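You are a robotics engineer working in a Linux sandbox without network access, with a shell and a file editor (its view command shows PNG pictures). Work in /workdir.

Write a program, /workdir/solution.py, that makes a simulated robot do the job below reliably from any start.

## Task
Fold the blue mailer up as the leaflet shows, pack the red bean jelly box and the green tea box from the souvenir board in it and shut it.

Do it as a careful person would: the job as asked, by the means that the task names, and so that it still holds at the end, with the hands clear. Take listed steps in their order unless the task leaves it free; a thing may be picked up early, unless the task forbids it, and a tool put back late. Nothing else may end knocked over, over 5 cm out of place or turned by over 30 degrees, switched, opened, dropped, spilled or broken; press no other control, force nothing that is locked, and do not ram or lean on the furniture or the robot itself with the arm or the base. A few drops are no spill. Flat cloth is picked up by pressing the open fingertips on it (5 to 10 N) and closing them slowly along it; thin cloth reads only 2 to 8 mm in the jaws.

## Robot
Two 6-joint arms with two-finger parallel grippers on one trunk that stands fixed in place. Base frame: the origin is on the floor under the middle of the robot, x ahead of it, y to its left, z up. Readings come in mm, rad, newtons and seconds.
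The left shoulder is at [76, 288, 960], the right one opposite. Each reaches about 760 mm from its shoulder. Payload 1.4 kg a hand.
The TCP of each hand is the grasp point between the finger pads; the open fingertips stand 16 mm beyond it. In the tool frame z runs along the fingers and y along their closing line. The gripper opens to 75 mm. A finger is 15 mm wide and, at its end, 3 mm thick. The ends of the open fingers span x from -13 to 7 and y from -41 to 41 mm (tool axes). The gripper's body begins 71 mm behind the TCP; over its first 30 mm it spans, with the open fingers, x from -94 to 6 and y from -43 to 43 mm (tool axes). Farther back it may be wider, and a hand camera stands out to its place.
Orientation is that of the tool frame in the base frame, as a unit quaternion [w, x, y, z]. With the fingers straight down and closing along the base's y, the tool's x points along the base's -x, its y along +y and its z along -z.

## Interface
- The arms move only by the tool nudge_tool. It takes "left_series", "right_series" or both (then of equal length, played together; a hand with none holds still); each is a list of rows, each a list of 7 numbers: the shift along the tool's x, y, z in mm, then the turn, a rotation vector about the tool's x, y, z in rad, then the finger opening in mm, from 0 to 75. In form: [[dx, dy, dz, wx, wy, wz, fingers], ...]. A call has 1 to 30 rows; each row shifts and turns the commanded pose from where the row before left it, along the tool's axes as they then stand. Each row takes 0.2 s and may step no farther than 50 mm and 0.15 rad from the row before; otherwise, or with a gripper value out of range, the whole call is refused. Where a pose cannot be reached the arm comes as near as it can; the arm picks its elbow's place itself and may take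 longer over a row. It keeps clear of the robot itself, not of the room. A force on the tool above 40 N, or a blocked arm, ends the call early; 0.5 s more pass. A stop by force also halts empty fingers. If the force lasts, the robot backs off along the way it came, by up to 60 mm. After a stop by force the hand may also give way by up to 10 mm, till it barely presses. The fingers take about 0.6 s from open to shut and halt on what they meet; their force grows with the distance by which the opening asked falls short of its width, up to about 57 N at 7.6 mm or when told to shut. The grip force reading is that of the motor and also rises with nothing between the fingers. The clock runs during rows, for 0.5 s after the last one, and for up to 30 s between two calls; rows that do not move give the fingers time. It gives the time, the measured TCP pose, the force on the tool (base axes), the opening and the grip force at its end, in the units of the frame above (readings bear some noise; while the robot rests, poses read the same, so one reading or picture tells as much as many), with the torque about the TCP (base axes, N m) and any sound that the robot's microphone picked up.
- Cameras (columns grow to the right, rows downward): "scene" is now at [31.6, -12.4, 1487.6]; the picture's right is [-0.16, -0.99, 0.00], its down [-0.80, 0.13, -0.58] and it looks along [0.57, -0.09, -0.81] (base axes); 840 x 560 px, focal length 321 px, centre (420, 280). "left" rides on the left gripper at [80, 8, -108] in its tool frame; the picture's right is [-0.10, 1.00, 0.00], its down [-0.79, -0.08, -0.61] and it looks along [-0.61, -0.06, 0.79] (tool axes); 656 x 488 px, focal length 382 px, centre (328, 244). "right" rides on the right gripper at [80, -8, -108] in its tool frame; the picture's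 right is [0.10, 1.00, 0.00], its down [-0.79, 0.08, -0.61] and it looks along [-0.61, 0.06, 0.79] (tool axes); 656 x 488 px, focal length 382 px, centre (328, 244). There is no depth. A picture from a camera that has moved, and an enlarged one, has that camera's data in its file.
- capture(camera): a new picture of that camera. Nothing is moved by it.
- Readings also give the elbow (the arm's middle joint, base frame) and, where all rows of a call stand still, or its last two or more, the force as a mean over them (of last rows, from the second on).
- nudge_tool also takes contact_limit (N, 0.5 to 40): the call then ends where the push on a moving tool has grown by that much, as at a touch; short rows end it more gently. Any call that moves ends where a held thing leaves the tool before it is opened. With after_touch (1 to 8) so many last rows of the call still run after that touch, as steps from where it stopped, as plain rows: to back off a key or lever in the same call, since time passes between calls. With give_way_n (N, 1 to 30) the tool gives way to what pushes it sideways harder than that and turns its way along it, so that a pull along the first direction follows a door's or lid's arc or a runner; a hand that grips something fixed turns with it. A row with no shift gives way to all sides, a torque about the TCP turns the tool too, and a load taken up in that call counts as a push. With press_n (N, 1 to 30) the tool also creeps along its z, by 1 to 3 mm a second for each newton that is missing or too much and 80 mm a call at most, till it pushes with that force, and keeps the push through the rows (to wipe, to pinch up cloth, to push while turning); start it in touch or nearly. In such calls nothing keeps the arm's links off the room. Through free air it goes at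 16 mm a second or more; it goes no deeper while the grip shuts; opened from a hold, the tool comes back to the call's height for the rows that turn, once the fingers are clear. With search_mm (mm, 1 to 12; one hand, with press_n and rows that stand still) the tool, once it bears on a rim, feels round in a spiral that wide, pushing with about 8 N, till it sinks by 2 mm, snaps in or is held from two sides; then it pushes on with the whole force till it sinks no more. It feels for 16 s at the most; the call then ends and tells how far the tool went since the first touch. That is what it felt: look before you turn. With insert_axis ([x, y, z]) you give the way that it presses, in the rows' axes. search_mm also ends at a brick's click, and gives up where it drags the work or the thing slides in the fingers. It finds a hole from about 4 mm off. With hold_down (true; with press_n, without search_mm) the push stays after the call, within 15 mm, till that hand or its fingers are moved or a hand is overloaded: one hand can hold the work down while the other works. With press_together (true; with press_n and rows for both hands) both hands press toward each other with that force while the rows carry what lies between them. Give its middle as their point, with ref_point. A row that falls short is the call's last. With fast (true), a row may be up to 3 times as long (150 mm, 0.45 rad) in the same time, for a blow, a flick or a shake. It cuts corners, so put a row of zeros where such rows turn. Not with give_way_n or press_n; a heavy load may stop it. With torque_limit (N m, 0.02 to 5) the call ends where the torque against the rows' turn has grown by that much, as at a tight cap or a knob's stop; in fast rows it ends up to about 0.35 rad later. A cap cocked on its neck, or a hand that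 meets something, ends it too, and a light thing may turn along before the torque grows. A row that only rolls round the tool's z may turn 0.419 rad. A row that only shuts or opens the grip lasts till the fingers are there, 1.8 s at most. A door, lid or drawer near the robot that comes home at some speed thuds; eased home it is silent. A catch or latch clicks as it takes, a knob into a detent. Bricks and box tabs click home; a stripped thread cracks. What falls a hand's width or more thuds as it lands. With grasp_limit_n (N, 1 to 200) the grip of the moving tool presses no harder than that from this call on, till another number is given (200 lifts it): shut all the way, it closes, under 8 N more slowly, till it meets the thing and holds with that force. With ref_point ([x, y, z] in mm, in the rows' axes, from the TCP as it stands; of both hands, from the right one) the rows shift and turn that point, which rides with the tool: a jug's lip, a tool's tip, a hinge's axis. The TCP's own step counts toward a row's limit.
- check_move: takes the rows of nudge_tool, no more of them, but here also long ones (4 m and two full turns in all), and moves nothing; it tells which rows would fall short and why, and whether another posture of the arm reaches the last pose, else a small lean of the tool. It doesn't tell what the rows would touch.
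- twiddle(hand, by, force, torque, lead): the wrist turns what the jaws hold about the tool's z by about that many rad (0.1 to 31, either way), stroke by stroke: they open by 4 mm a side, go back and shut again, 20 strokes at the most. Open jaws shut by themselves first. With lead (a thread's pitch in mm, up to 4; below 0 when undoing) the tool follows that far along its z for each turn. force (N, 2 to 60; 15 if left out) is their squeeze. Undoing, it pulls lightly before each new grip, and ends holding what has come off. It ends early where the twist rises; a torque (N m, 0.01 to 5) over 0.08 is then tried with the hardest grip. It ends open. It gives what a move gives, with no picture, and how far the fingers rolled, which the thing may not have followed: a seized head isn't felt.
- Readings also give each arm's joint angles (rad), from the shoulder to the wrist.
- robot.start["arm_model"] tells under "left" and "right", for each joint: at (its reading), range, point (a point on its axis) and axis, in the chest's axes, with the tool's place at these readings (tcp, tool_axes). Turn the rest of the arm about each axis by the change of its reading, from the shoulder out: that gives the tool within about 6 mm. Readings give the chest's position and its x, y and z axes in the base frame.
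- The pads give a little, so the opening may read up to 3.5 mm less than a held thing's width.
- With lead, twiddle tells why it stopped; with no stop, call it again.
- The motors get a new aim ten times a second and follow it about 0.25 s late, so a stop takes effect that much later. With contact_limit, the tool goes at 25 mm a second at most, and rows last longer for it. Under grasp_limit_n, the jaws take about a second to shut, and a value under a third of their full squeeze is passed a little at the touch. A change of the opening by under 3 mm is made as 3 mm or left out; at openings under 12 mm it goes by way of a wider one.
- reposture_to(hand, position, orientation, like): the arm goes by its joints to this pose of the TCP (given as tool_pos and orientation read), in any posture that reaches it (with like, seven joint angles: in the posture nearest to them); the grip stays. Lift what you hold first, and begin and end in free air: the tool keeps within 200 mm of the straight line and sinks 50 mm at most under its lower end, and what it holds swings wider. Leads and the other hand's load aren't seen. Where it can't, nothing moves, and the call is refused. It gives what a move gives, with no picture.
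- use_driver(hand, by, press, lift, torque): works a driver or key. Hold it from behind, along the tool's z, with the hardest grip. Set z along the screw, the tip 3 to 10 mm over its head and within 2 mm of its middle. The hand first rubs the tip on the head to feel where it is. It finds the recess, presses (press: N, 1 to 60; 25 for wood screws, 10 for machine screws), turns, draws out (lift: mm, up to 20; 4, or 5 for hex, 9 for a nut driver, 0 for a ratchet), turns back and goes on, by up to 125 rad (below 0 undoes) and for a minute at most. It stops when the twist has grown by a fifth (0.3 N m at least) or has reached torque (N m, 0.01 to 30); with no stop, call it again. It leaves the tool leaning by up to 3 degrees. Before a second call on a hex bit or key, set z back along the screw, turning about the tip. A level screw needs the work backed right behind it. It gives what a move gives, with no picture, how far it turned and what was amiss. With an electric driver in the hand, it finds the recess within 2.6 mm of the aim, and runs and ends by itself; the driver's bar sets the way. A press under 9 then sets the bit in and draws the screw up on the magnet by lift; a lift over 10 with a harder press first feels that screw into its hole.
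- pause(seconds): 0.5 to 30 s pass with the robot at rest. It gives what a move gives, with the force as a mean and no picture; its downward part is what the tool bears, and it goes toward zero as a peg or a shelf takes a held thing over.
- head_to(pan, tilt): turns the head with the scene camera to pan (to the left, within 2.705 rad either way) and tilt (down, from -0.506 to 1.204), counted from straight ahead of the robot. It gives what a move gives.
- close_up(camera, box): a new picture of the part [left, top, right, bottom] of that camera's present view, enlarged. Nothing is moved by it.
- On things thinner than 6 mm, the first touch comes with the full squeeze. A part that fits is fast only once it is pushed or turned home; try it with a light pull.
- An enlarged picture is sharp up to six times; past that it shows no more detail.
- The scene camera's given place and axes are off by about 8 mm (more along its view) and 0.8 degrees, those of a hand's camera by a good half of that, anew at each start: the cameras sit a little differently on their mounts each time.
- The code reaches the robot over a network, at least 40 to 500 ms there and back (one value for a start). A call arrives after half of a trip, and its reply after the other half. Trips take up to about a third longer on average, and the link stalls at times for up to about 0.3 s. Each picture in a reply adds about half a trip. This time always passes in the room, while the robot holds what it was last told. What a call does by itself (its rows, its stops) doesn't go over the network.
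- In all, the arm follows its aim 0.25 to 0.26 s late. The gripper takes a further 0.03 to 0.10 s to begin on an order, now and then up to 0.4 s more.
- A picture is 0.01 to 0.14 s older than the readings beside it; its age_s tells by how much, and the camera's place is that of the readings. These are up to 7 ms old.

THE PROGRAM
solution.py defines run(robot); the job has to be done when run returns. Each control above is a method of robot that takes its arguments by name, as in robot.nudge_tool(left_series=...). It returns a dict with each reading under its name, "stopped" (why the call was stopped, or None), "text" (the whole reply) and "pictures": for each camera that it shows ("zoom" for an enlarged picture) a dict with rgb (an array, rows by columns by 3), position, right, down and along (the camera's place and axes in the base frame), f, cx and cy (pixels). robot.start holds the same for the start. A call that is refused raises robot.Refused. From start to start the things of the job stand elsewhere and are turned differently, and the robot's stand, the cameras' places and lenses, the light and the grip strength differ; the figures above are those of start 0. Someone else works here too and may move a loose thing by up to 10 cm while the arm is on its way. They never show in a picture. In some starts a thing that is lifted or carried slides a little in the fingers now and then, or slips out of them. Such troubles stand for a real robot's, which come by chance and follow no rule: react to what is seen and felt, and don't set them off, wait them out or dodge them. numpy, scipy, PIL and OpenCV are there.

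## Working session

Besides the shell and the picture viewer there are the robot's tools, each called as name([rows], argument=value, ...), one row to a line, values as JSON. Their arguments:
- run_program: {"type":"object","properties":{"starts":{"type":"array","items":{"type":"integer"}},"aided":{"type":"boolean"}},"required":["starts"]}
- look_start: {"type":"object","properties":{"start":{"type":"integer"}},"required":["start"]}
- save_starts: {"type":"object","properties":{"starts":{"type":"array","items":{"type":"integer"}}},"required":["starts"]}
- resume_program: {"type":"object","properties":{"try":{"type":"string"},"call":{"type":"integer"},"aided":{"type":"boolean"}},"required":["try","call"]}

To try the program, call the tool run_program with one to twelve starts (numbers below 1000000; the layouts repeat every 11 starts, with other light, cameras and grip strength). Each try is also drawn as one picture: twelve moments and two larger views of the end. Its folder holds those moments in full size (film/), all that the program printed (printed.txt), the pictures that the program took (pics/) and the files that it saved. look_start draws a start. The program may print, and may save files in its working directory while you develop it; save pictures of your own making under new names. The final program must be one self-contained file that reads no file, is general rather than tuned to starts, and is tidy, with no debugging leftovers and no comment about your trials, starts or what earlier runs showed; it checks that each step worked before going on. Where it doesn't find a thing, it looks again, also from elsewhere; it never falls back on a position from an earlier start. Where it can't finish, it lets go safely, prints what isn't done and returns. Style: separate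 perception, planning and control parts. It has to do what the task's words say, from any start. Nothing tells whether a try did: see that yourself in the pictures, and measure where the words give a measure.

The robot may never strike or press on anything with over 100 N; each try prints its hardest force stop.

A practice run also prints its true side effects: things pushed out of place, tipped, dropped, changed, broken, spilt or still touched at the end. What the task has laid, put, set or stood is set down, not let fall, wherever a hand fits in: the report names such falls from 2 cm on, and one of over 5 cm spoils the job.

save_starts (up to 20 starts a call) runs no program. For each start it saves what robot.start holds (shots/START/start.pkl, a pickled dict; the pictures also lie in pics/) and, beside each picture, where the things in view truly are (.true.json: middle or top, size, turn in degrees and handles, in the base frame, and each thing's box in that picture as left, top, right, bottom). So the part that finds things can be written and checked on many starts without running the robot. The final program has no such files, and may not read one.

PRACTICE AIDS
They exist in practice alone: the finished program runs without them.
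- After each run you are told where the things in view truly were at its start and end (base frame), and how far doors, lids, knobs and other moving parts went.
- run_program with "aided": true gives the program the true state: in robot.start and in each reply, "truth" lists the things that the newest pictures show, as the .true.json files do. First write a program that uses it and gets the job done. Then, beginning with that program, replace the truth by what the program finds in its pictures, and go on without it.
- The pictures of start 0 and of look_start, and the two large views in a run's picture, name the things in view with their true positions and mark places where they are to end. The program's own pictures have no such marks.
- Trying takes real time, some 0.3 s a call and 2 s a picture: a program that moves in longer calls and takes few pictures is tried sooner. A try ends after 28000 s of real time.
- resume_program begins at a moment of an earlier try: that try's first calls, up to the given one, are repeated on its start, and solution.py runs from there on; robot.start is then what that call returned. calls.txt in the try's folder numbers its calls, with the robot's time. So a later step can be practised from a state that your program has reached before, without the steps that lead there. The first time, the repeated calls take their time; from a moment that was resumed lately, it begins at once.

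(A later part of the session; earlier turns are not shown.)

View /workdir/tmp/a.png

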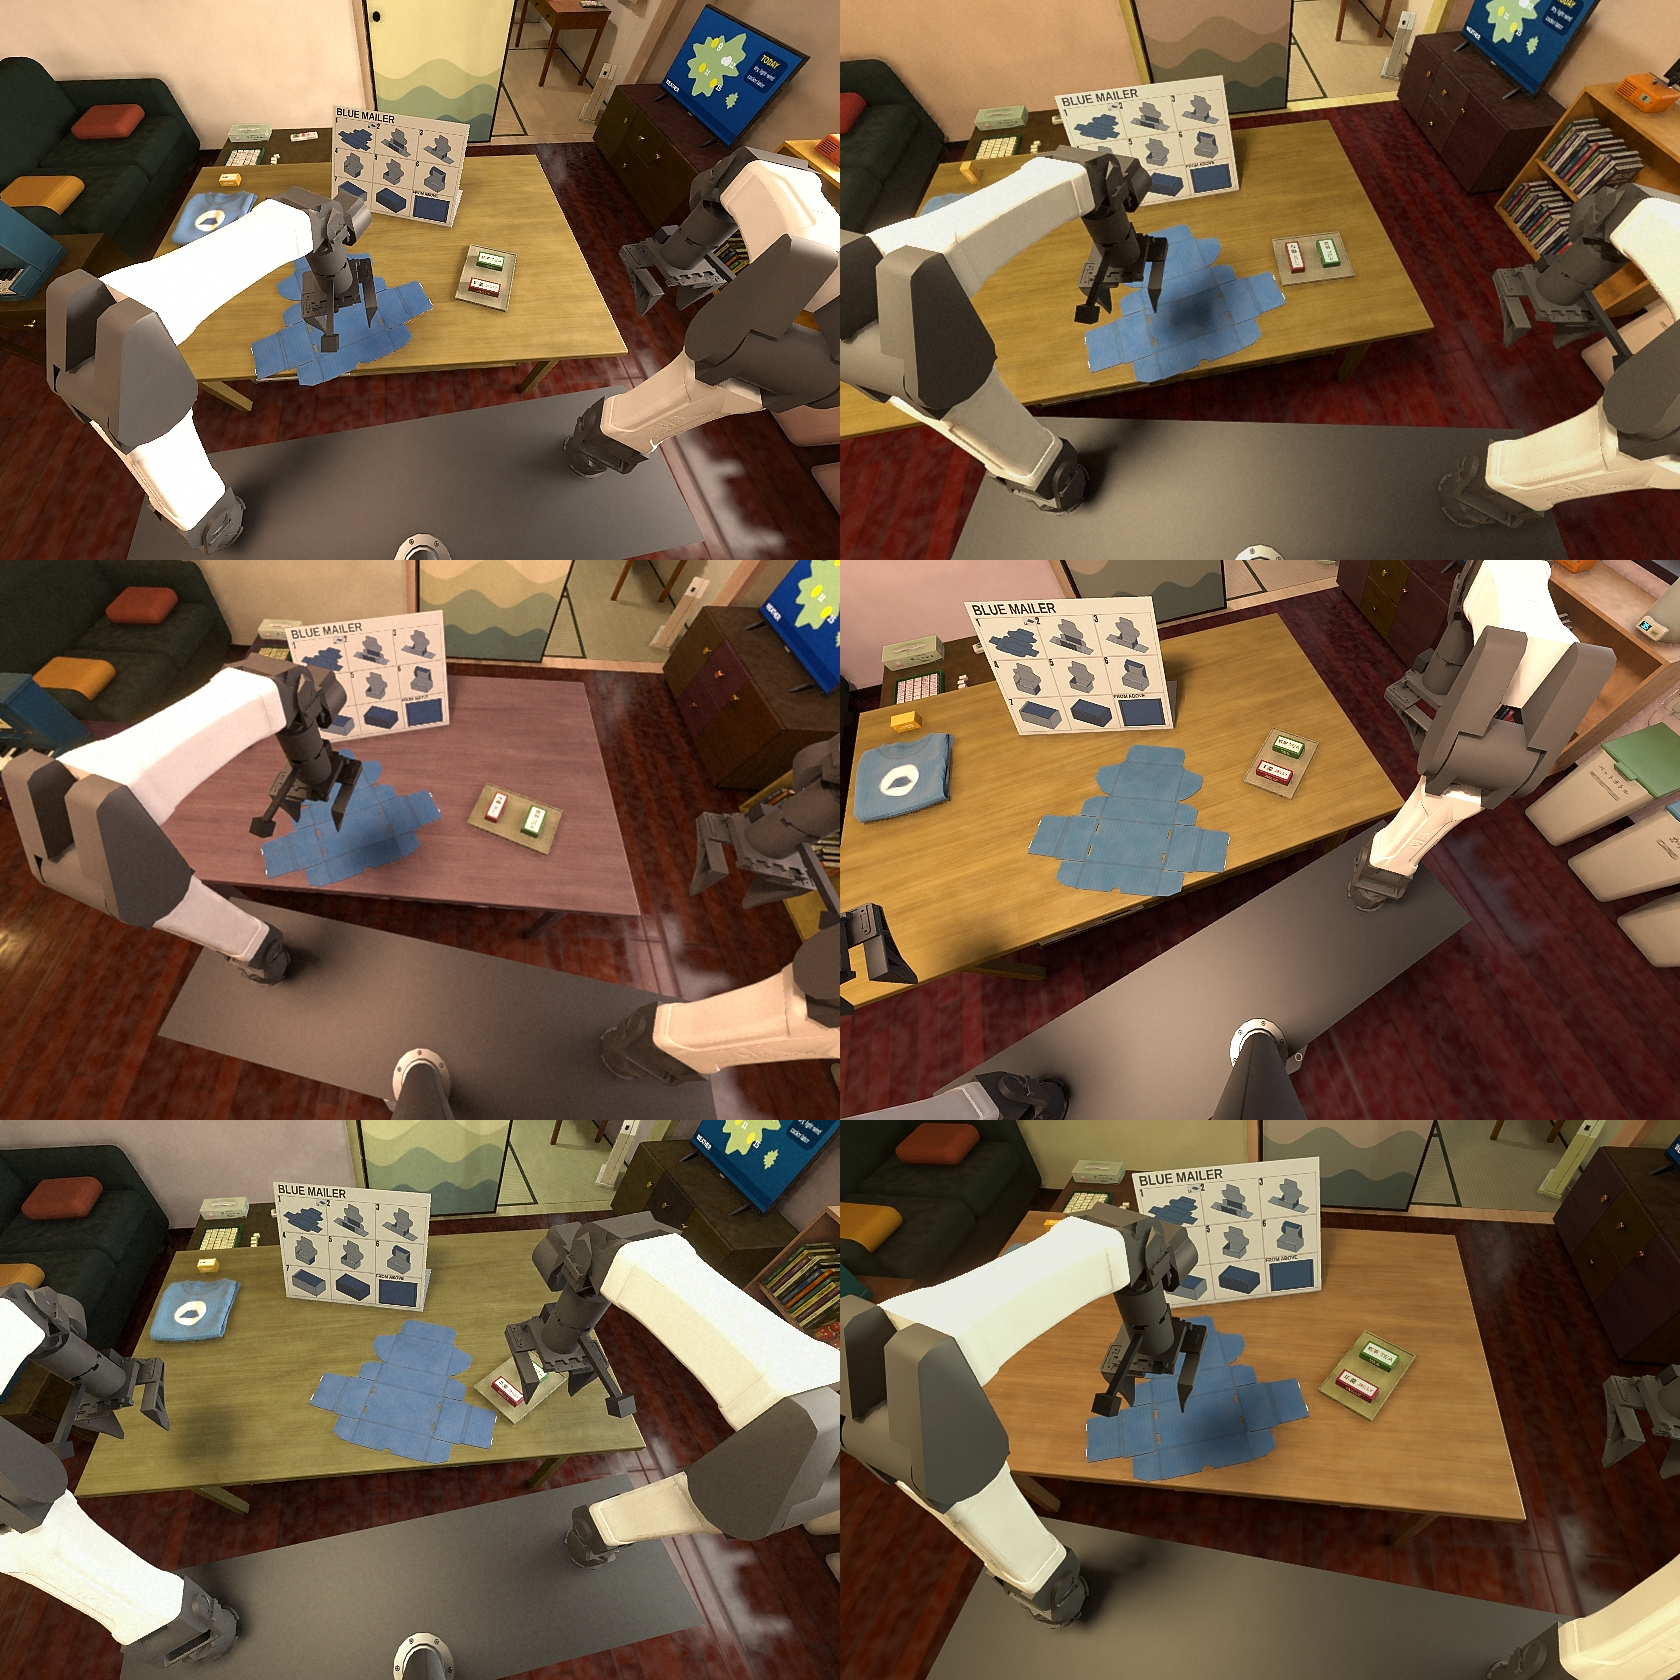

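View /workdir/tmp/b.png

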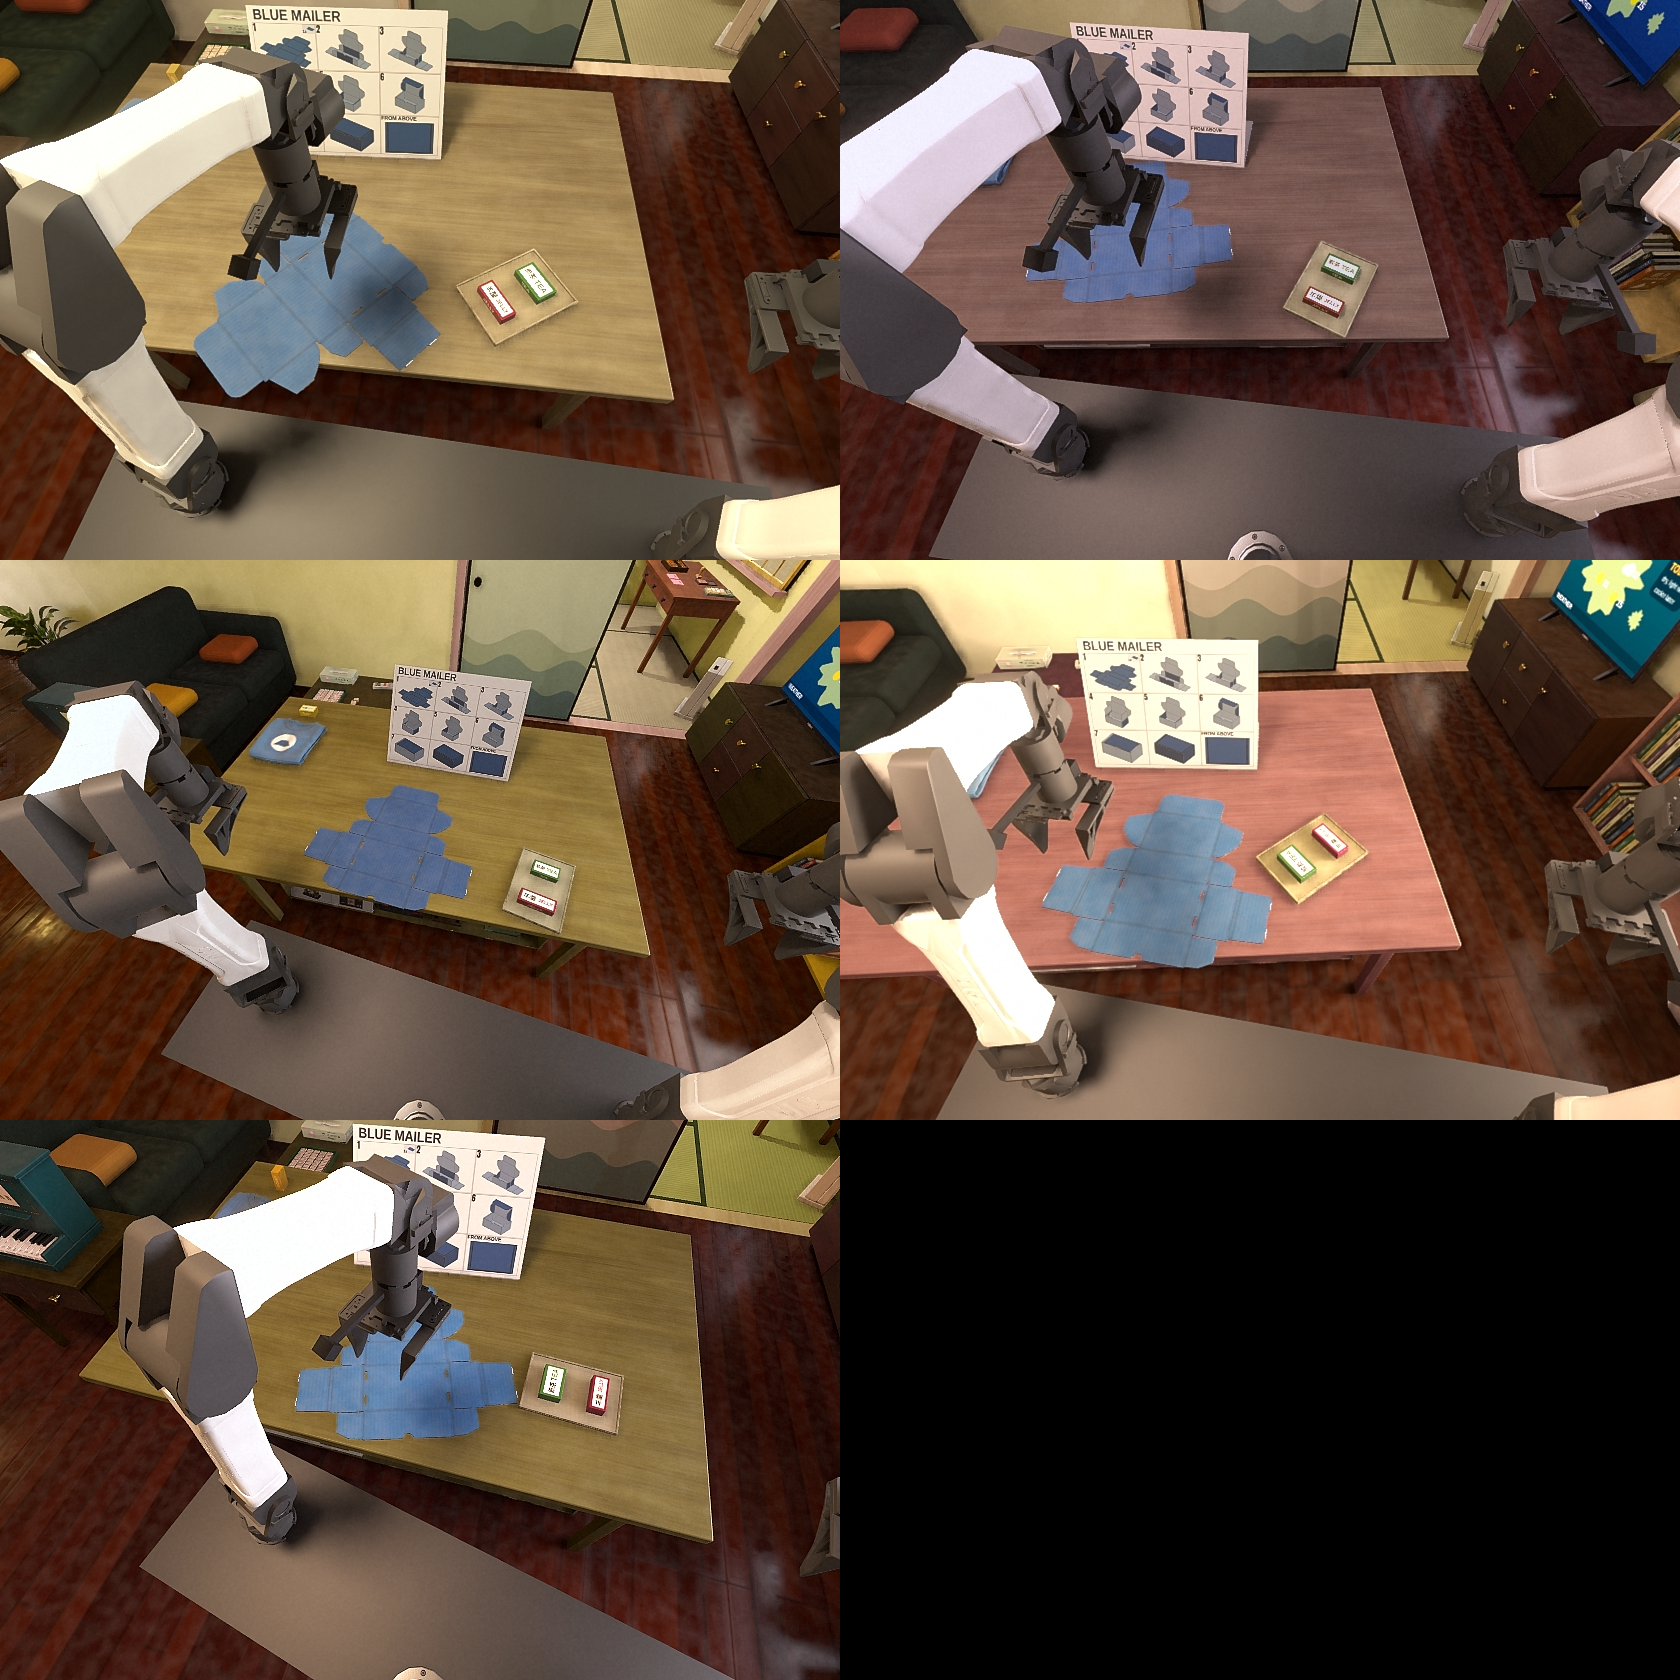

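View /workdir/tmp/c.png

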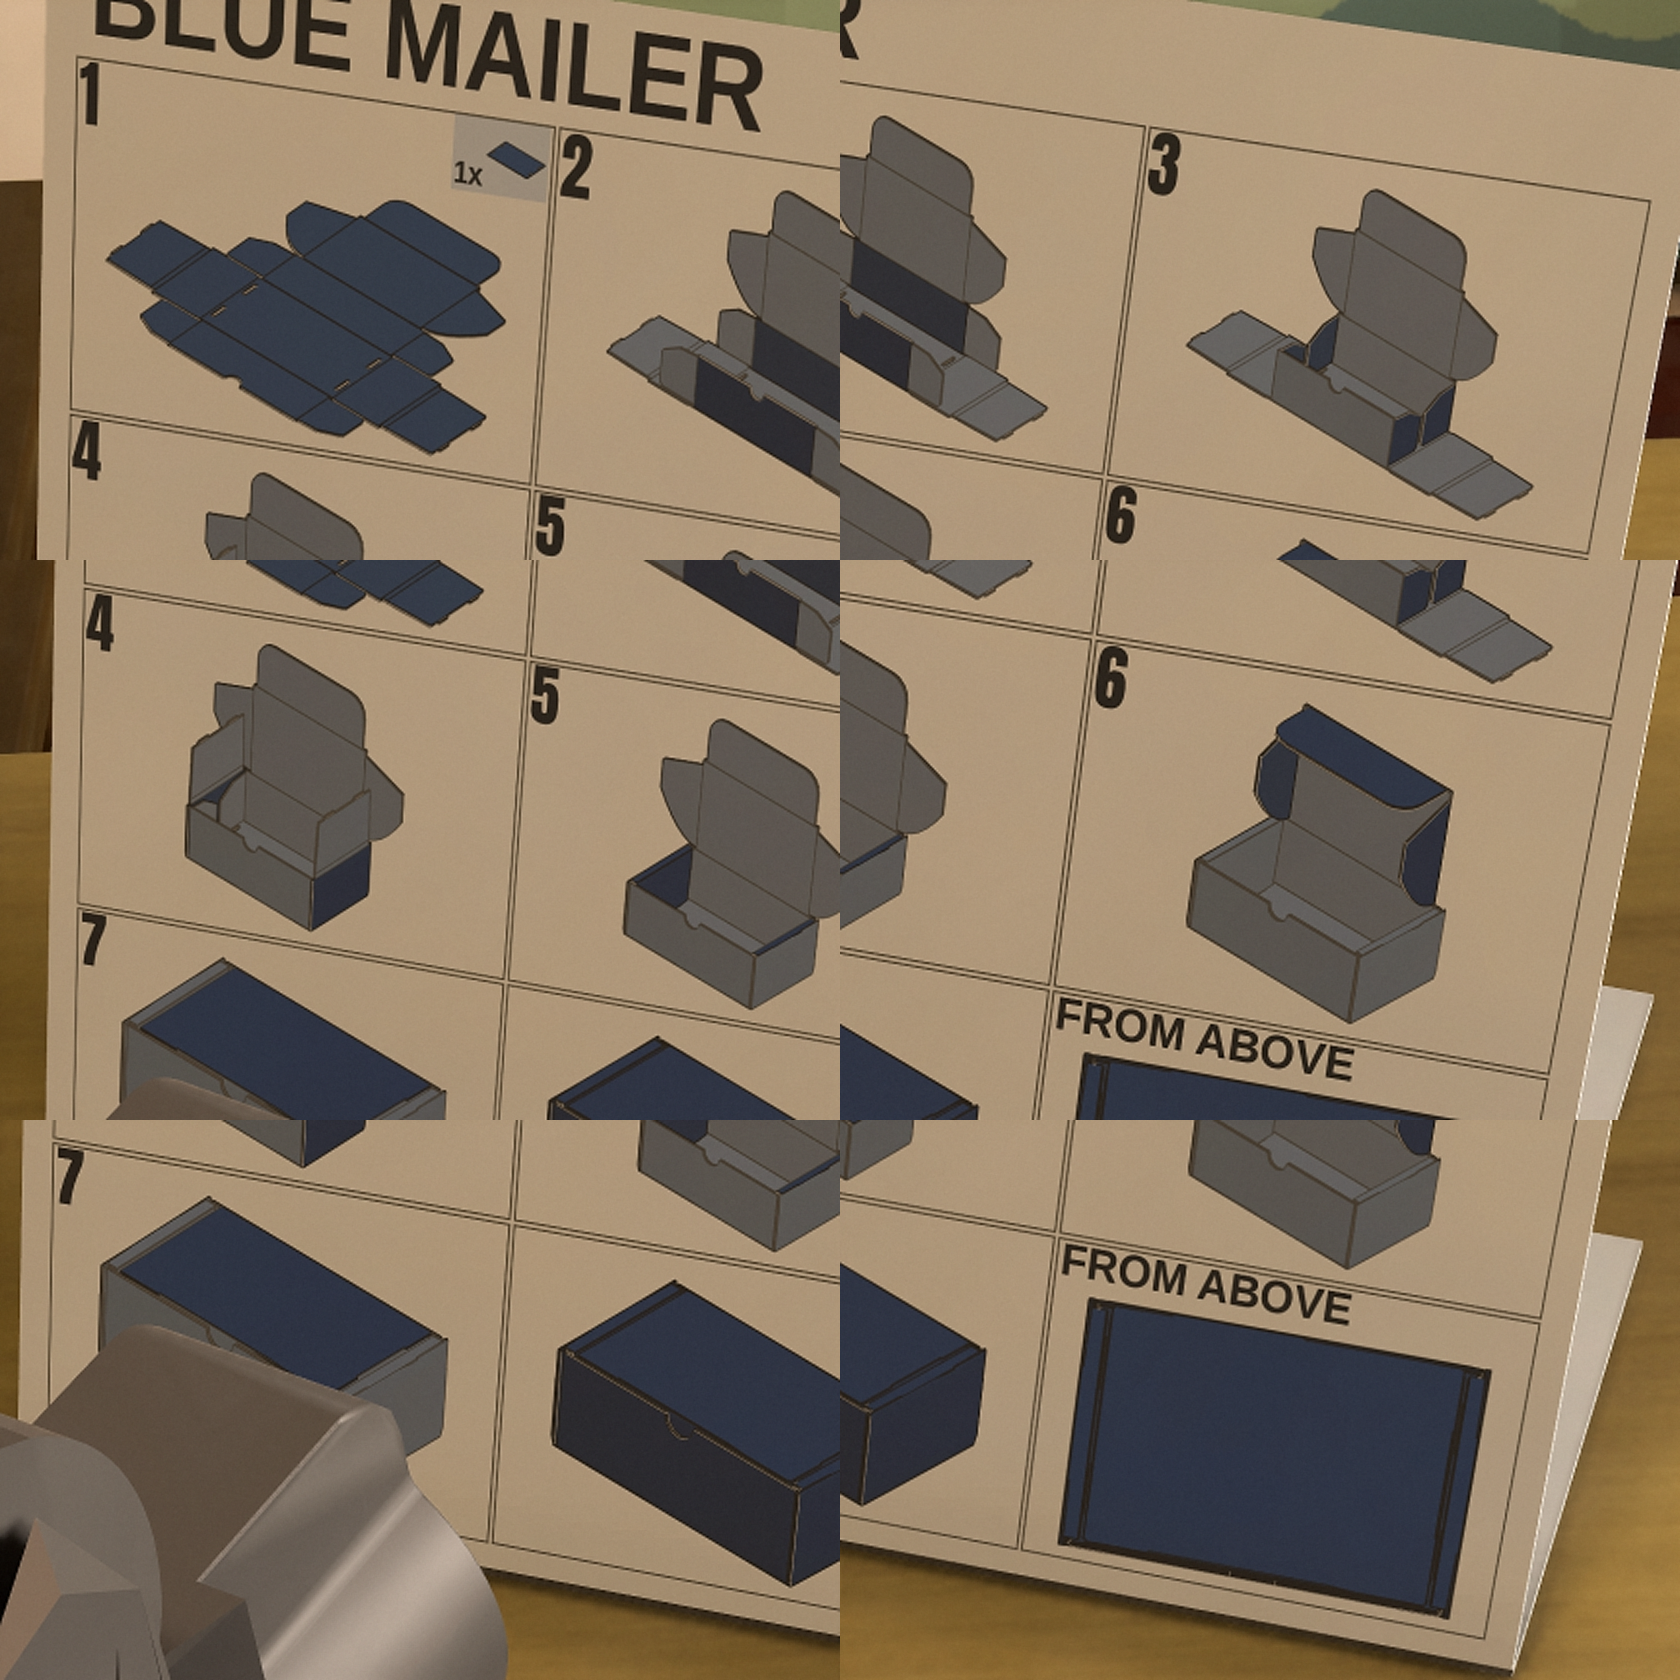

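```bash
cd /workdir; pip list 2>/dev/null | head -60; which gcc g++ cc; cat runs/002_start0/calls.txt; cat > solution.py <<'EOF'
import numpy as np, pickle, os
from PIL import Image
def show(r):
    print({k:r[k] for k in r if k not in ('text','pictures','arm_model','truth')}, list(r.get('pictures',{})))
def run(robot):
    print(os.getcwd(), os.listdir('.'))
    s = robot.start
    r = robot.close_up(camera='scene', box=[170,170,410,350])
    for x in (180,290):
        for y in (175,235,275):
            r = robot.close_up(camera='scene', box=[x-10,y-5,x+130,y+88])
    r = robot.nudge_tool(left_series=[[0,0,0,0,0,0,75]]); show(r); print(r['text'])
    for i in range(3):
        r = robot.nudge_tool(left_series=[[0,0,0,0,0,0,75]]*3); show(r)
    for i in range(3):
        r = robot.nudge_tool(left_series=[[-20,0,0,0,0,0,75]]); show(r)
    for i in range(3):
        r = robot.nudge_tool(left_series=[[20,0,0,0,0,0,75]]); show(r)
    for i in range(5):
        r = robot.nudge_tool(left_series=[[0,0,2,0,0,0,75]]); show(r)
    for i in range(5):
        r = robot.nudge_tool(left_series=[[0,0,-2,0,0,0,75]]); show(r)
    r = robot.check_move(left_series=[[0,0,100,0,0,0,75],[-600,0,0,0,0,0,75]]); print(r)
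    r = robot.pause(seconds=0.5); show(r)
    r = robot.head_to(pan=0,tilt=1.0); show(r)
    r = robot.capture(camera='left'); show(r)
EOF
```

```text
1 0.2 s close_up
2 0.7 s close_up
3 1.2 s close_up
4 1.7 s close_up
5 2.2 s close_up
6 2.7 s close_up
7 3.2 s close_upwhich: no gcc in (/usr/local/sbin:/usr/local/bin:/usr/sbin:/usr/bin:/sbin:/bin)
which: no g++ in (/usr/local/sbin:/usr/local/bin:/usr/sbin:/usr/bin:/sbin:/bin)
which: no cc in (/usr/local/sbin:/usr/local/bin:/usr/sbin:/usr/bin:/sbin:/bin)
```

run_program(starts=[3])

```text
start 3: the program ran to its end; ended at 22 s after 31 calls; force stops 0; side effects: none; picture: runs/003_start3/film.png
truly, at the start (base frame, mm): blue mailer middle [460.0, 40.0, 743.0], turned -128.0 degrees; red bean jelly box middle [440.0, -352.0, 758.0], turned -147.0 degrees; blue mailer inside top [463.0, 37.0, 744.0], turned -128.0 degrees; green tea box middle [492.0, -430.0, 757.0], turned -147.0 degrees; blue mailer left front ear middle [462.0, 184.0, 743.0], turned to -0.0 degrees (shut 90.0, open 0.0); blue mailer front wall middle [390.0, 94.0, 743.0], turned to 0.0 degrees (shut 90.0, open 0.0); souvenir board middle [467.0, -393.0, 746.0], turned -147.0 degrees; blue mailer left inner wall middle [582.0, 195.0, 743.0], turned to 0.0 degrees (shut 90.0, open 0.0); blue mailer left wall top middle [560.0, 167.0, 743.0], turned to 0.0 degrees (shut 90.0, open 0.0); blue mailer left outer wall middle [538.0, 139.0, 743.0], turned to -0.0 degrees (shut 90.0, open 0.0)
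truly, at the end (base frame, mm): blue mailer middle [460.0, 40.0, 743.0], turned -128.0 degrees; red bean jelly box middle [440.0, -352.0, 758.0], turned -147.0 degrees; blue mailer inside top [463.0, 37.0, 744.0], turned -128.0 degrees; green tea box middle [492.0, -430.0, 757.0], turned -147.0 degrees; blue mailer left front ear middle [462.0, 184.0, 743.0], turned to -0.0 degrees (shut 90.0, open 0.0); blue mailer front wall middle [390.0, 94.0, 743.0], turned to 0.0 degrees (shut 90.0, open 0.0); souvenir board middle [467.0, -393.0, 746.0], turned -147.0 degrees; blue mailer left inner wall middle [582.0, 195.0, 743.0], turned to 0.0 degrees (shut 90.0, open 0.0); blue mailer left wall top middle [560.0, 167.0, 743.0], turned to 0.0 degrees (shut 90.0, open 0.0); blue mailer left outer wall middle [538.0, 139.0, 743.0], turned to -0.0 degrees (shut 90.0, open 0.0)
truly, parts that move: blue mailer left front ear turns from 90 (shut) to 0 (open) degrees: -0 at the start, -0 to -0 on the way, -0 at the end; blue mailer front wall turns from 90 (shut) to 0 (open) degrees: 0 at the start, 0 to 0 on the way, 0 at the end; blue mailer left inner wall turns from 90 (shut) to 0 (open) degrees: 0 at the start, 0 to 0 on the way, 0 at the end; blue mailer left wall top turns from 90 (shut) to 0 (open) degrees: 0 at the start, 0 to 0 on the way, 0 at the end; blue mailer left outer wall turns from 90 (shut) to 0 (open) degrees: -0 at the start, -0 to -0 on the way, -0 at the end; blue mailer right front ear turns from 90 (shut) to 0 (open) degrees: -0 at the start, -0 to -0 on the way, -0 at the end
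0.1, 'right_joint angles': [-0.829, 0.068, 0.0, 1.642, 1.422, 1.583, -0.824], 'right_elbow': [85.9, -328.1, 1223.0], "left joints allow a turn about the tool's z of": [1.745, -2.443], 'chest position': [0.0, -0.1, 960.1], 'chest axes': [[1.0, 0.0, 0.0], [0.0, 1.0, 0.0], [0.0, 0.0, 1.0]], 'head pan, tilt': [-0.557, 1.115]} []
{'stopped': None, 'text': 'left hand would fall short: row 2 (row 2: joint 4 at its end (1 is at the shoulder); short by 373.0 mm and 0.0 rad; no clear posture reaches the last pose from here)', 'left hand would fall short': 'row 2 (row 2: joint 4 at its end (1 is at the shoulder); short by 373.0 mm and 0.0 rad; no clear posture reaches the last pose from here)', 'pictures': {}}
{'stopped': None, 'time_s': 20.2, 'left_tool_pos': [299.2, 398.9, 948.5], 'left_orientation': [-0.007, -0.002, 1.0, 0.003], 'left_force': [0.6, -0.6, -2.5], 'left_mean force': [-0.08, -0.6, -2.37], 'left_wrist_torque': [0.01, -0.05, 0.04], 'left_grip_width': 75.0, 'left_grasp_force': 0.0, 'left_joint angles': [-0.332, 0.126, 0.0, 1.82, 1.208, 1.581, -0.328], 'left_elbow': [110.2, 317.1, 1222.2], 'right_tool_pos': [210.9, -515.9, 1008.7], 'right_orientation': [-0.002, 0.004, 1.0, -0.008], 'right_force': [0.7, -0.5, -0.1], 'right_mean force': [-0.11, 0.14, 0.41], 'right_wrist_torque': [0.0, 0.03, 0.02], 'right_grip_width': 75.0, 'right_grasp_force': 0.0, 'right_joint angles': [-0.829, 0.068, 0.0, 1.642, 1.422, 1.583, -0.824], 'right_elbow': [85.9, -328.1, 1223.0], 'chest position': [0.0, -0.1, 960.1], 'chest axes': [[1.0, 0.0, 0.0], [0.0, 1.0, 0.0], [0.0, 0.0, 1.0]], 'head pan, tilt': [-0.557, 1.115]} []
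{'stopped': None, 'time_s': 21.7, 'left_tool_pos': [299.6, 399.1, 948.8], 'left_orientation': [-0.007, -0.002, 1.0, 0.003], 'left_force': [-0.8, 0.0, -1.6], 'left_wrist_torque': [0.03, -0.07, 0.0], 'left_grip_width': 75.0, 'left_grasp_force': 0.0, 'left_joint angles': [-0.332, 0.126, 0.0, 1.819, 1.208, 1.581, -0.328], 'left_elbow': [110.2, 317.1, 1222.2], 'right_tool_pos': [210.9, -515.9, 1008.7], 'right_orientation': [-0.002, 0.004, 1.0, -0.008], 'right_force': [-0.6, 0.3, 0.2], 'right_wrist_torque': [0.01, -0.02, 0.01], 'right_grip_width': 75.0, 'right_grasp_force': 0.1, 'right_joint angles': [-0.829, 0.068, 0.0, 1.642, 1.422, 1.583, -0.824], 'right_elbow': [85.9, -328.1, 1223.0], 'chest position': [0.0, -0.1, 960.1], 'chest axes': [[1.0, 0.0, 0.0], [0.0, 1.0, 0.0], [0.0, 0.0, 1.0]], 'head pan, tilt': [-0.002, 1.002]} []
{'stopped': None, 'taken': ''} ['left']
```

```bash
cd /workdir; head -30 runs/003_start3/printed.txt | cut -c1-700; python3 - <<'EOF'
import ast
for l in open('runs/003_start3/printed.txt'):
    if l.startswith("{'stopped") and 'left_tool_pos' in l:
        d=ast.literal_eval(l[:l.rindex('}')+1]); print(d['time_s'],d['left_tool_pos'],d['left_orientation'],d['left_force'],d['left_joint angles'], l[l.rindex('}')+1:].strip())
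EOF
ls runs/003_start3/pics; cat runs/003_start3/calls.txt | head -20; python3 -c "
import importlib
for m in 'mujoco numba matplotlib sklearn skimage torch shapely trimesh'.split():
    try: importlib.import_module(m); print(m,'yes')
    except Exception as e: print(m,'no')
"; python3 --version
```

```text
/workdir/runs/003_start3 ['.link', 'solution.py', 'printed.txt', 'pics']
{'stopped': None, 'time_s': 2.1, 'left_tool_pos': [300.9, 400.8, 953.9], 'left_orientation': [-0.001, -0.002, 1.0, 0.005], 'left_force': [0.0, -0.7, -0.6], 'left_mean force': [0.08, -0.07, 0.17], 'left_wrist_torque': [-0.01, 0.02, 0.0], 'left_grip_width': 75.0, 'left_grasp_force': 0.1, 'left_joint angles': [-0.335, 0.117, 0.0, 1.805, 1.216, 1.581, -0.332], 'left_elbow': [108.1, 317.0, 1222.1], 'right_tool_pos': [210.9, -515.9, 1008.7], 'right_orientation': [-0.002, 0.004, 1.0, -0.008], 'right_force': [1.2, -0.8, -0.5], 'right_mean force': [-0.21, 0.05, -0.24], 'right_wrist_torque': [-0.05, -0.02, 0.01], 'right_grip_width': 75.0, 'right_grasp_force': 0.1, 'right_joint angles': [-0.829, 0.068,
time_s: 2.1
left_tool_pos: [300.9, 400.8, 953.9]
left_orientation: [-0.001, -0.002, 1.0, 0.005]
left_force: [0.0, -0.7, -0.6]
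left_mean force: [0.08, -0.07, 0.17]
left_wrist_torque: [-0.01, 0.02, 0.0]
left_grip_width: 75.0
left_grasp_force: 0.1
left_joint angles: [-0.335, 0.117, 0.0, 1.805, 1.216, 1.581, -0.332]
left_elbow: [108.1, 317.0, 1222.1]
right_tool_pos: [210.9, -515.9, 1008.7]
right_orientation: [-0.002, 0.004, 1.0, -0.008]
right_force: [1.2, -0.8, -0.5]
right_mean force: [-0.21, 0.05, -0.24]
right_wrist_torque: [-0.05, -0.02, 0.01]
right_grip_width: 75.0
right_grasp_force: 0.1
right_joint angles: [-0.829, 0.068, 0.0, 1.642, 1.422, 1.583, -0.824]
right_elbow: [85.9, -328.1, 1223.0]
left joints allow a turn about the tool's z of: [1.745, -2.443]
chest position: [0.0, -0.1, 960.1]
chest axes: [[1.0, 0.0, 0.0], [0.0, 1.0, 0.0], [0.0, 0.0, 1.0]]
head pan, tilt: [-0.557, 1.115]
{'stopped': None, 'time_s': 3.3, 'left_tool_pos': [300.9, 400.8, 953.9], 'left_orientation': [-0.001, -0.002, 1.0, 0.005], 'left_force': [0.8, -0.9, -0.6], 'left_mean force': [0.03, -0.12, -0.07], 'left_wrist_torque': [0.04, -0.01, 0.0], 'left_grip_width': 75.0, 'left_grasp_force': 0.1, 'left_joint angles': [-0.335, 0.117, 0.0, 1.805, 1.216, 1.581, -0.332], 'left_elbow': [108.1, 317.0, 1222.1], 'right_tool_pos': [210.9, -515.9, 1008.7], 'right_orientation': [-0.002, 0.004, 1.0, -0.008], 'right_force': [-0.5, 0.3, 0.4], 'right_mean force': [-0.14, 0.02, -0.12], 'right_wrist_torque': [0.0, 0.01, -0.03], 'right_grip_width': 75.0, 'right_grasp_force': 0.1, 'right_joint angles': [-0.829, 0.068, 0
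{'stopped': None, 'time_s': 4.5, 'left_tool_pos': [300.9, 400.8, 953.9], 'left_orientation': [-0.001, -0.002, 1.0, 0.005], 'left_force': [0.5, 0.2, -0.4], 'left_mean force': [0.26, -0.07, 0.1], 'left_wrist_torque': [0.02, 0.01, -0.02], 'left_grip_width': 75.0, 'left_grasp_force': 0.0, 'left_joint angles': [-0.335, 0.117, 0.0, 1.805, 1.216, 1.581, -0.332], 'left_elbow': [108.1, 317.0, 1222.1], 'right_tool_pos': [210.9, -515.9, 1008.7], 'right_orientation': [-0.002, 0.004, 1.0, -0.008], 'right_force': [0.0, -0.6, 0.5], 'right_mean force': [0.17, -0.3, 0.1], 'right_wrist_torque': [-0.02, 0.0, 0.03], 'right_grip_width': 75.0, 'right_grasp_force': 0.1, 'right_joint angles': [-0.829, 0.068, 0.0, 1
{'stopped': None, 'time_s': 5.7, 'left_tool_pos': [300.9, 400.8, 953.9], 'left_orientation': [-0.001, -0.002, 1.0, 0.005], 'left_force': [0.2, -0.5, 0.4], 'left_mean force': [0.09, 0.18, -0.05], 'left_wrist_torque': [0.0, 0.0, -0.01], 'left_grip_width': 75.0, 'left_grasp_force': 0.2, 'left_joint angles': [-0.335, 0.117, 0.0, 1.805, 1.216, 1.581, -0.332], 'left_elbow': [108.1, 317.0, 1222.1], 'right_tool_pos': [210.9, -515.9, 1008.7], 'right_orientation': [-0.002, 0.004, 1.0, -0.008], 'right_force': [0.3, -0.3, 0.5], 'right_mean force': [-0.07, -0.07, 0.16], 'right_wrist_torque': [0.02, 0.04, -0.04], 'right_grip_width': 75.0, 'right_grasp_force': 0.0, 'right_joint angles': [-0.829, 0.068, 0.0
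{'stopped': None, 'time_s': 6.6, 'left_tool_pos': [318.2, 402.3, 952.7], 'left_orientation': [-0.001, -0.002, 1.0, 0.005], 'left_force': [-7.0, -1.0, -3.2], 'left_wrist_torque': [0.01, 0.01, -0.05], 'left_grip_width': 75.0, 'left_grasp_force': 0.1, 'left_joint angles': [-0.321, 0.182, 0.0, 1.735, 1.222, 1.581, -0.319], 'left_elbow': [123.9, 321.0, 1220.2], 'right_tool_pos': [210.8, -515.9, 1008.7], 'right_orientation': [-0.002, 0.004, 1.0, -0.008], 'right_force': [1.0, 0.3, -0.6], 'right_wrist_torque': [0.03, 0.0, -0.01], 'right_grip_width': 75.0, 'right_grasp_force': 0.0, 'right_joint angles': [-0.829, 0.068, 0.0, 1.642, 1.422, 1.583, -0.824], 'right_elbow': [85.9, -328.1, 1223.0], "left jo
{'stopped': None, 'time_s': 7.4, 'left_tool_pos': [338.2, 404.9, 952.3], 'left_orientation': [0.002, -0.001, 1.0, 0.005], 'left_force': [-6.1, -1.6, -2.7], 'left_wrist_torque': [0.01, -0.04, -0.03], 'left_grip_width': 75.0, 'left_grasp_force': 0.0, 'left_joint angles': [-0.311, 0.255, 0.0, 1.648, 1.234, 1.581, -0.307], 'left_elbow': [142.0, 325.9, 1216.0], 'right_tool_pos': [210.9, -515.9, 1008.7], 'right_orientation': [-0.002, 0.004, 1.0, -0.008], 'right_force': [-0.2, -0.1, -0.5], 'right_wrist_torque': [-0.02, -0.04, -0.05], 'right_grip_width': 75.0, 'right_grasp_force': 0.1, 'right_joint angles': [-0.829, 0.068, 0.0, 1.642, 1.422, 1.583, -0.824], 'right_elbow': [85.9, -328.1, 1223.0], "le
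2.1 [300.9, 400.8, 953.9] [-0.001, -0.002, 1.0, 0.005] [0.0, -0.7, -0.6] [-0.335, 0.117, 0.0, 1.805, 1.216, 1.581, -0.332] []
3.3 [300.9, 400.8, 953.9] [-0.001, -0.002, 1.0, 0.005] [0.8, -0.9, -0.6] [-0.335, 0.117, 0.0, 1.805, 1.216, 1.581, -0.332] []
4.5 [300.9, 400.8, 953.9] [-0.001, -0.002, 1.0, 0.005] [0.5, 0.2, -0.4] [-0.335, 0.117, 0.0, 1.805, 1.216, 1.581, -0.332] []
5.7 [300.9, 400.8, 953.9] [-0.001, -0.002, 1.0, 0.005] [0.2, -0.5, 0.4] [-0.335, 0.117, 0.0, 1.805, 1.216, 1.581, -0.332] []
6.6 [318.2, 402.3, 952.7] [-0.001, -0.002, 1.0, 0.005] [-7.0, -1.0, -3.2] [-0.321, 0.182, 0.0, 1.735, 1.222, 1.581, -0.319] []
7.4 [338.2, 404.9, 952.3] [0.002, -0.001, 1.0, 0.005] [-6.1, -1.6, -2.7] [-0.311, 0.255, 0.0, 1.648, 1.234, 1.581, -0.307] []
8.2 [359.0, 405.2, 952.1] [0.003, -0.001, 1.0, 0.006] [-6.4, -1.0, -2.2] [-0.293, 0.33, 0.0, 1.55, 1.255, 1.58, -0.291] []
9.0 [344.2, 402.6, 950.5] [-0.003, -0.001, 1.0, 0.004] [6.3, 1.4, 3.0] [-0.298, 0.281, 0.0, 1.62, 1.243, 1.58, -0.295] []
9.8 [323.0, 401.0, 952.1] [-0.004, -0.003, 1.0, 0.004] [6.2, 0.9, 2.1] [-0.314, 0.206, 0.0, 1.712, 1.232, 1.581, -0.309] []
10.7 [303.8, 399.1, 952.5] [-0.004, -0.003, 1.0, 0.004] [5.0, 0.1, 0.2] [-0.326, 0.134, 0.0, 1.794, 1.22, 1.581, -0.321] []
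11.6 [302.3, 399.2, 950.4] [-0.005, -0.003, 1.0, 0.004] [4.7, -1.2, 2.1] [-0.328, 0.133, 0.0, 1.803, 1.215, 1.581, -0.323] []
12.4 [302.2, 399.5, 948.8] [-0.005, -0.003, 1.0, 0.004] [4.4, 0.9, 1.1] [-0.33, 0.133, 0.0, 1.81, 1.206, 1.581, -0.326] []
13.2 [301.3, 399.3, 948.1] [-0.005, -0.003, 1.0, 0.004] [3.7, 0.2, 0.6] [-0.33, 0.129, 0.0, 1.817, 1.203, 1.581, -0.325] []
14.0 [300.9, 399.8, 945.1] [-0.005, -0.003, 1.0, 0.004] [4.2, 0.2, 1.1] [-0.332, 0.129, 0.0, 1.827, 1.192, 1.581, -0.328] []
14.9 [300.8, 399.4, 943.2] [-0.004, -0.002, 1.0, 0.004] [5.0, 1.8, 1.2] [-0.332, 0.129, 0.0, 1.836, 1.183, 1.581, -0.326] []
15.7 [300.7, 399.6, 943.2] [-0.005, -0.002, 1.0, 0.004] [2.4, 0.5, 0.1] [-0.332, 0.129, 0.0, 1.836, 1.183, 1.581, -0.328] []
16.5 [300.3, 399.3, 943.3] [-0.006, -0.002, 1.0, 0.003] [0.5, 0.0, -2.0] [-0.332, 0.129, 0.0, 1.836, 1.185, 1.581, -0.328] []
17.3 [299.6, 399.1, 944.9] [-0.007, -0.002, 1.0, 0.003] [-1.1, -0.9, -2.7] [-0.332, 0.129, 0.0, 1.831, 1.194, 1.581, -0.328] []
18.1 [299.9, 399.2, 946.7] [-0.007, -0.002, 1.0, 0.003] [-0.1, -0.4, -2.7] [-0.332, 0.129, 0.0, 1.824, 1.201, 1.581, -0.328] []
19.0 [299.2, 398.9, 948.5] [-0.007, -0.002, 1.0, 0.003] [-0.1, 0.8, -2.3] [-0.332, 0.126, 0.0, 1.82, 1.208, 1.581, -0.328] []
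20.2 [299.2, 398.9, 948.5] [-0.007, -0.002, 1.0, 0.003] [0.6, -0.6, -2.5] [-0.332, 0.126, 0.0, 1.82, 1.208, 1.581, -0.328] []
21.7 [299.6, 399.1, 948.8] [-0.007, -0.002, 1.0, 0.003] [-0.8, 0.0, -1.6] [-0.332, 0.126, 0.0, 1.819, 1.208, 1.581, -0.328] []
000_left.json
000_left.png
000_right.json
000_right.png
000_scene.json
000_scene.png
001_zoom.json
001_zoom.png
002_zoom.json
002_zoom.png
003_zoom.json
003_zoom.png
004_zoom.json
004_zoom.png
005_zoom.json
005_zoom.png
006_zoom.json
006_zoom.png
007_zoom.json
007_zoom.png
034_left.json
034_left.png
1 0.1 s close_up
2 0.3 s close_up
3 0.5 s close_up
4 0.7 s close_up
5 0.8 s close_up
6 1.0 s close_up
7 1.2 s close_up
8 2.1 s nudge_tool
9 3.3 s nudge_tool
10 4.5 s nudge_tool
11 5.7 s nudge_tool
12 6.6 s nudge_tool
13 7.4 s nudge_tool
14 8.2 s nudge_tool
15 9.0 s nudge_tool
16 9.8 s nudge_tool
17 10.7 s nudge_tool
18 11.6 s nudge_tool
19 12.4 s nudge_tool
20 13.2 s nudge_tool
mujoco yes
numba no
matplotlib no
sklearn no
skimage no
torch no
shapely no
trimesh no
Python 3.13.15
```

View /workdir/runs/003_start3/pics/001_zoom.png

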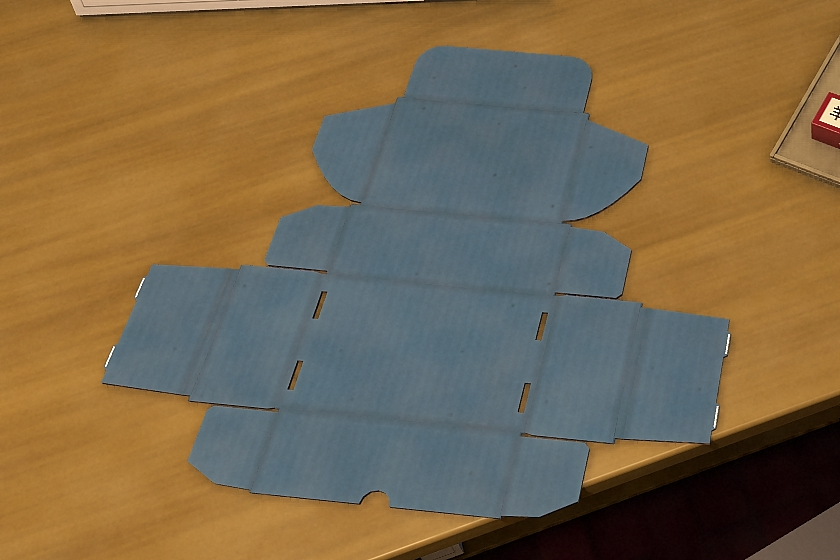

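```bash
cd /workdir; python3 -c "import mujoco; print(mujoco.__version__)"; cat runs/003_start3/pics/001_zoom.json; mkdir -p dev; cat > dev/util.py <<'EOF'
import json, numpy as np, cv2, pickle
from PIL import Image
def load(path):
    d=json.load(open(path+'.json')); d={k:(np.array(v,float) if isinstance(v,list) else v) for k,v in d.items()}
    d['rgb']=np.array(Image.open(path+'.png').convert('RGB')); return d
def proj(c,P):
    D=np.asarray(P,float)-c['position']; z=D@c['along']
    return np.stack([c['cx']+c['f']*(D@c['right'])/z, c['cy']+c['f']*(D@c['down'])/z],-1)
def rect(c,O,ex,ey,xr,yr,s):
    xs=np.arange(xr[0],xr[1],1/s); ys=np.arange(yr[1],yr[0],-1/s)
    X,Y=np.meshgrid(xs,ys); P=O+X[...,None]*ex+Y[...,None]*ey
    uv=proj(c,P).astype(np.float32)-0.5
    return cv2.remap(c['rgb'],uv[...,0],uv[...,1],cv2.INTER_CUBIC)
EOF
python3 - <<'EOF'
import sys; sys.path.insert(0,'dev')
from util import *
for t in json.load(open('shots/3/pics/000_scene.true.json'))['things']: print({k:t[k] for k in t if k!='box'})
c=load('runs/003_start3/pics/001_zoom')
a=np.radians(-128); ex=np.array([np.cos(a),np.sin(a),0]); ey=np.array([-np.sin(a),np.cos(a),0])
im=rect(c,np.array([460,40,744.5]),ex,ey,(-260,260),(-150,320),3)
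for x in range(-250,260,50):
    cv2.line(im,((x+260)*3,0),((x+260)*3,20),(255,255,255)); cv2.putText(im,str(x),((x+260)*3,35),0,0.5,(255,255,255))
Image.fromarray(im).save('tmp/a.png')
EOF
```

```text
3.10.0
{"position": [10.5, -35.1, 1475.7], "right": [-0.5277, -0.8494, 0.0], "down": [-0.7631, 0.4741, -0.4392], "along": [0.373, -0.2318, -0.8984], "f": 1073.7, "cx": 824.4, "cy": 342.2, "age_s": 0.036}{'name': 'blue mailer', 'centre': [460.0, 40.0, 743.0], 'size': [186.0, 113.0, 3.0], 'yaw': -128.0, 'tilt': 0, 'foot_top_z': [741.0, 744.0]}
{'name': 'red bean jelly box', 'centre': [440.0, -352.0, 758.0], 'size': [89.0, 36.0, 22.0], 'yaw': -147.0, 'tilt': 0, 'foot_top_z': [747.0, 769.0]}
{'name': 'blue mailer inside', 'top': [463.0, 37.0, 744.0], 'size': [142.0, 86.0], 'yaw': -128.0}
{'name': 'green tea box', 'centre': [492.0, -430.0, 757.0], 'size': [76.0, 42.0, 20.0], 'yaw': -147.0, 'tilt': 0, 'foot_top_z': [747.0, 767.0]}
{'name': 'blue mailer left front ear', 'centre': [462.0, 184.0, 743.0], 'handles': [[477.0, 197.0, 743.0]], 'moves': 'turns', 'axis': [0.79, -0.62, 0.0], 'pivot': [445.0, 166.0, 743.0], 'now': -0.0, 'shut_open': [90.0, 0.0]}
{'name': 'blue mailer front wall', 'centre': [390.0, 94.0, 743.0], 'moves': 'turns', 'axis': [0.62, 0.79, 0.0], 'pivot': [416.0, 74.0, 743.0], 'now': 0.0, 'shut_open': [90.0, 0.0]}
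{'name': 'souvenir board', 'centre': [467.0, -393.0, 746.0], 'size': [135.0, 197.0, 10.0], 'yaw': -147.0, 'tilt': 0, 'foot_top_z': [741.0, 751.0]}
{'name': 'blue mailer left inner wall', 'centre': [582.0, 195.0, 743.0], 'handles': [[597.0, 214.0, 743.0]], 'moves': 'turns', 'axis': [0.79, -0.62, 0.0], 'pivot': [562.0, 170.0, 743.0], 'now': 0.0, 'shut_open': [90.0, 0.0]}
{'name': 'blue mailer left wall top', 'centre': [560.0, 167.0, 743.0], 'moves': 'turns', 'axis': [0.79, -0.62, 0.0], 'pivot': [558.0, 164.0, 743.0], 'now': 0.0, 'shut_open': [90.0, 0.0]}
{'name': 'blue mailer left outer wall', 'centre': [538.0, 139.0, 743.0], 'moves': 'turns', 'axis': [0.79, -0.62, 0.0], 'pivot': [518.0, 113.0, 743.0], 'now': -0.0, 'shut_open': [90.0, 0.0]}
```

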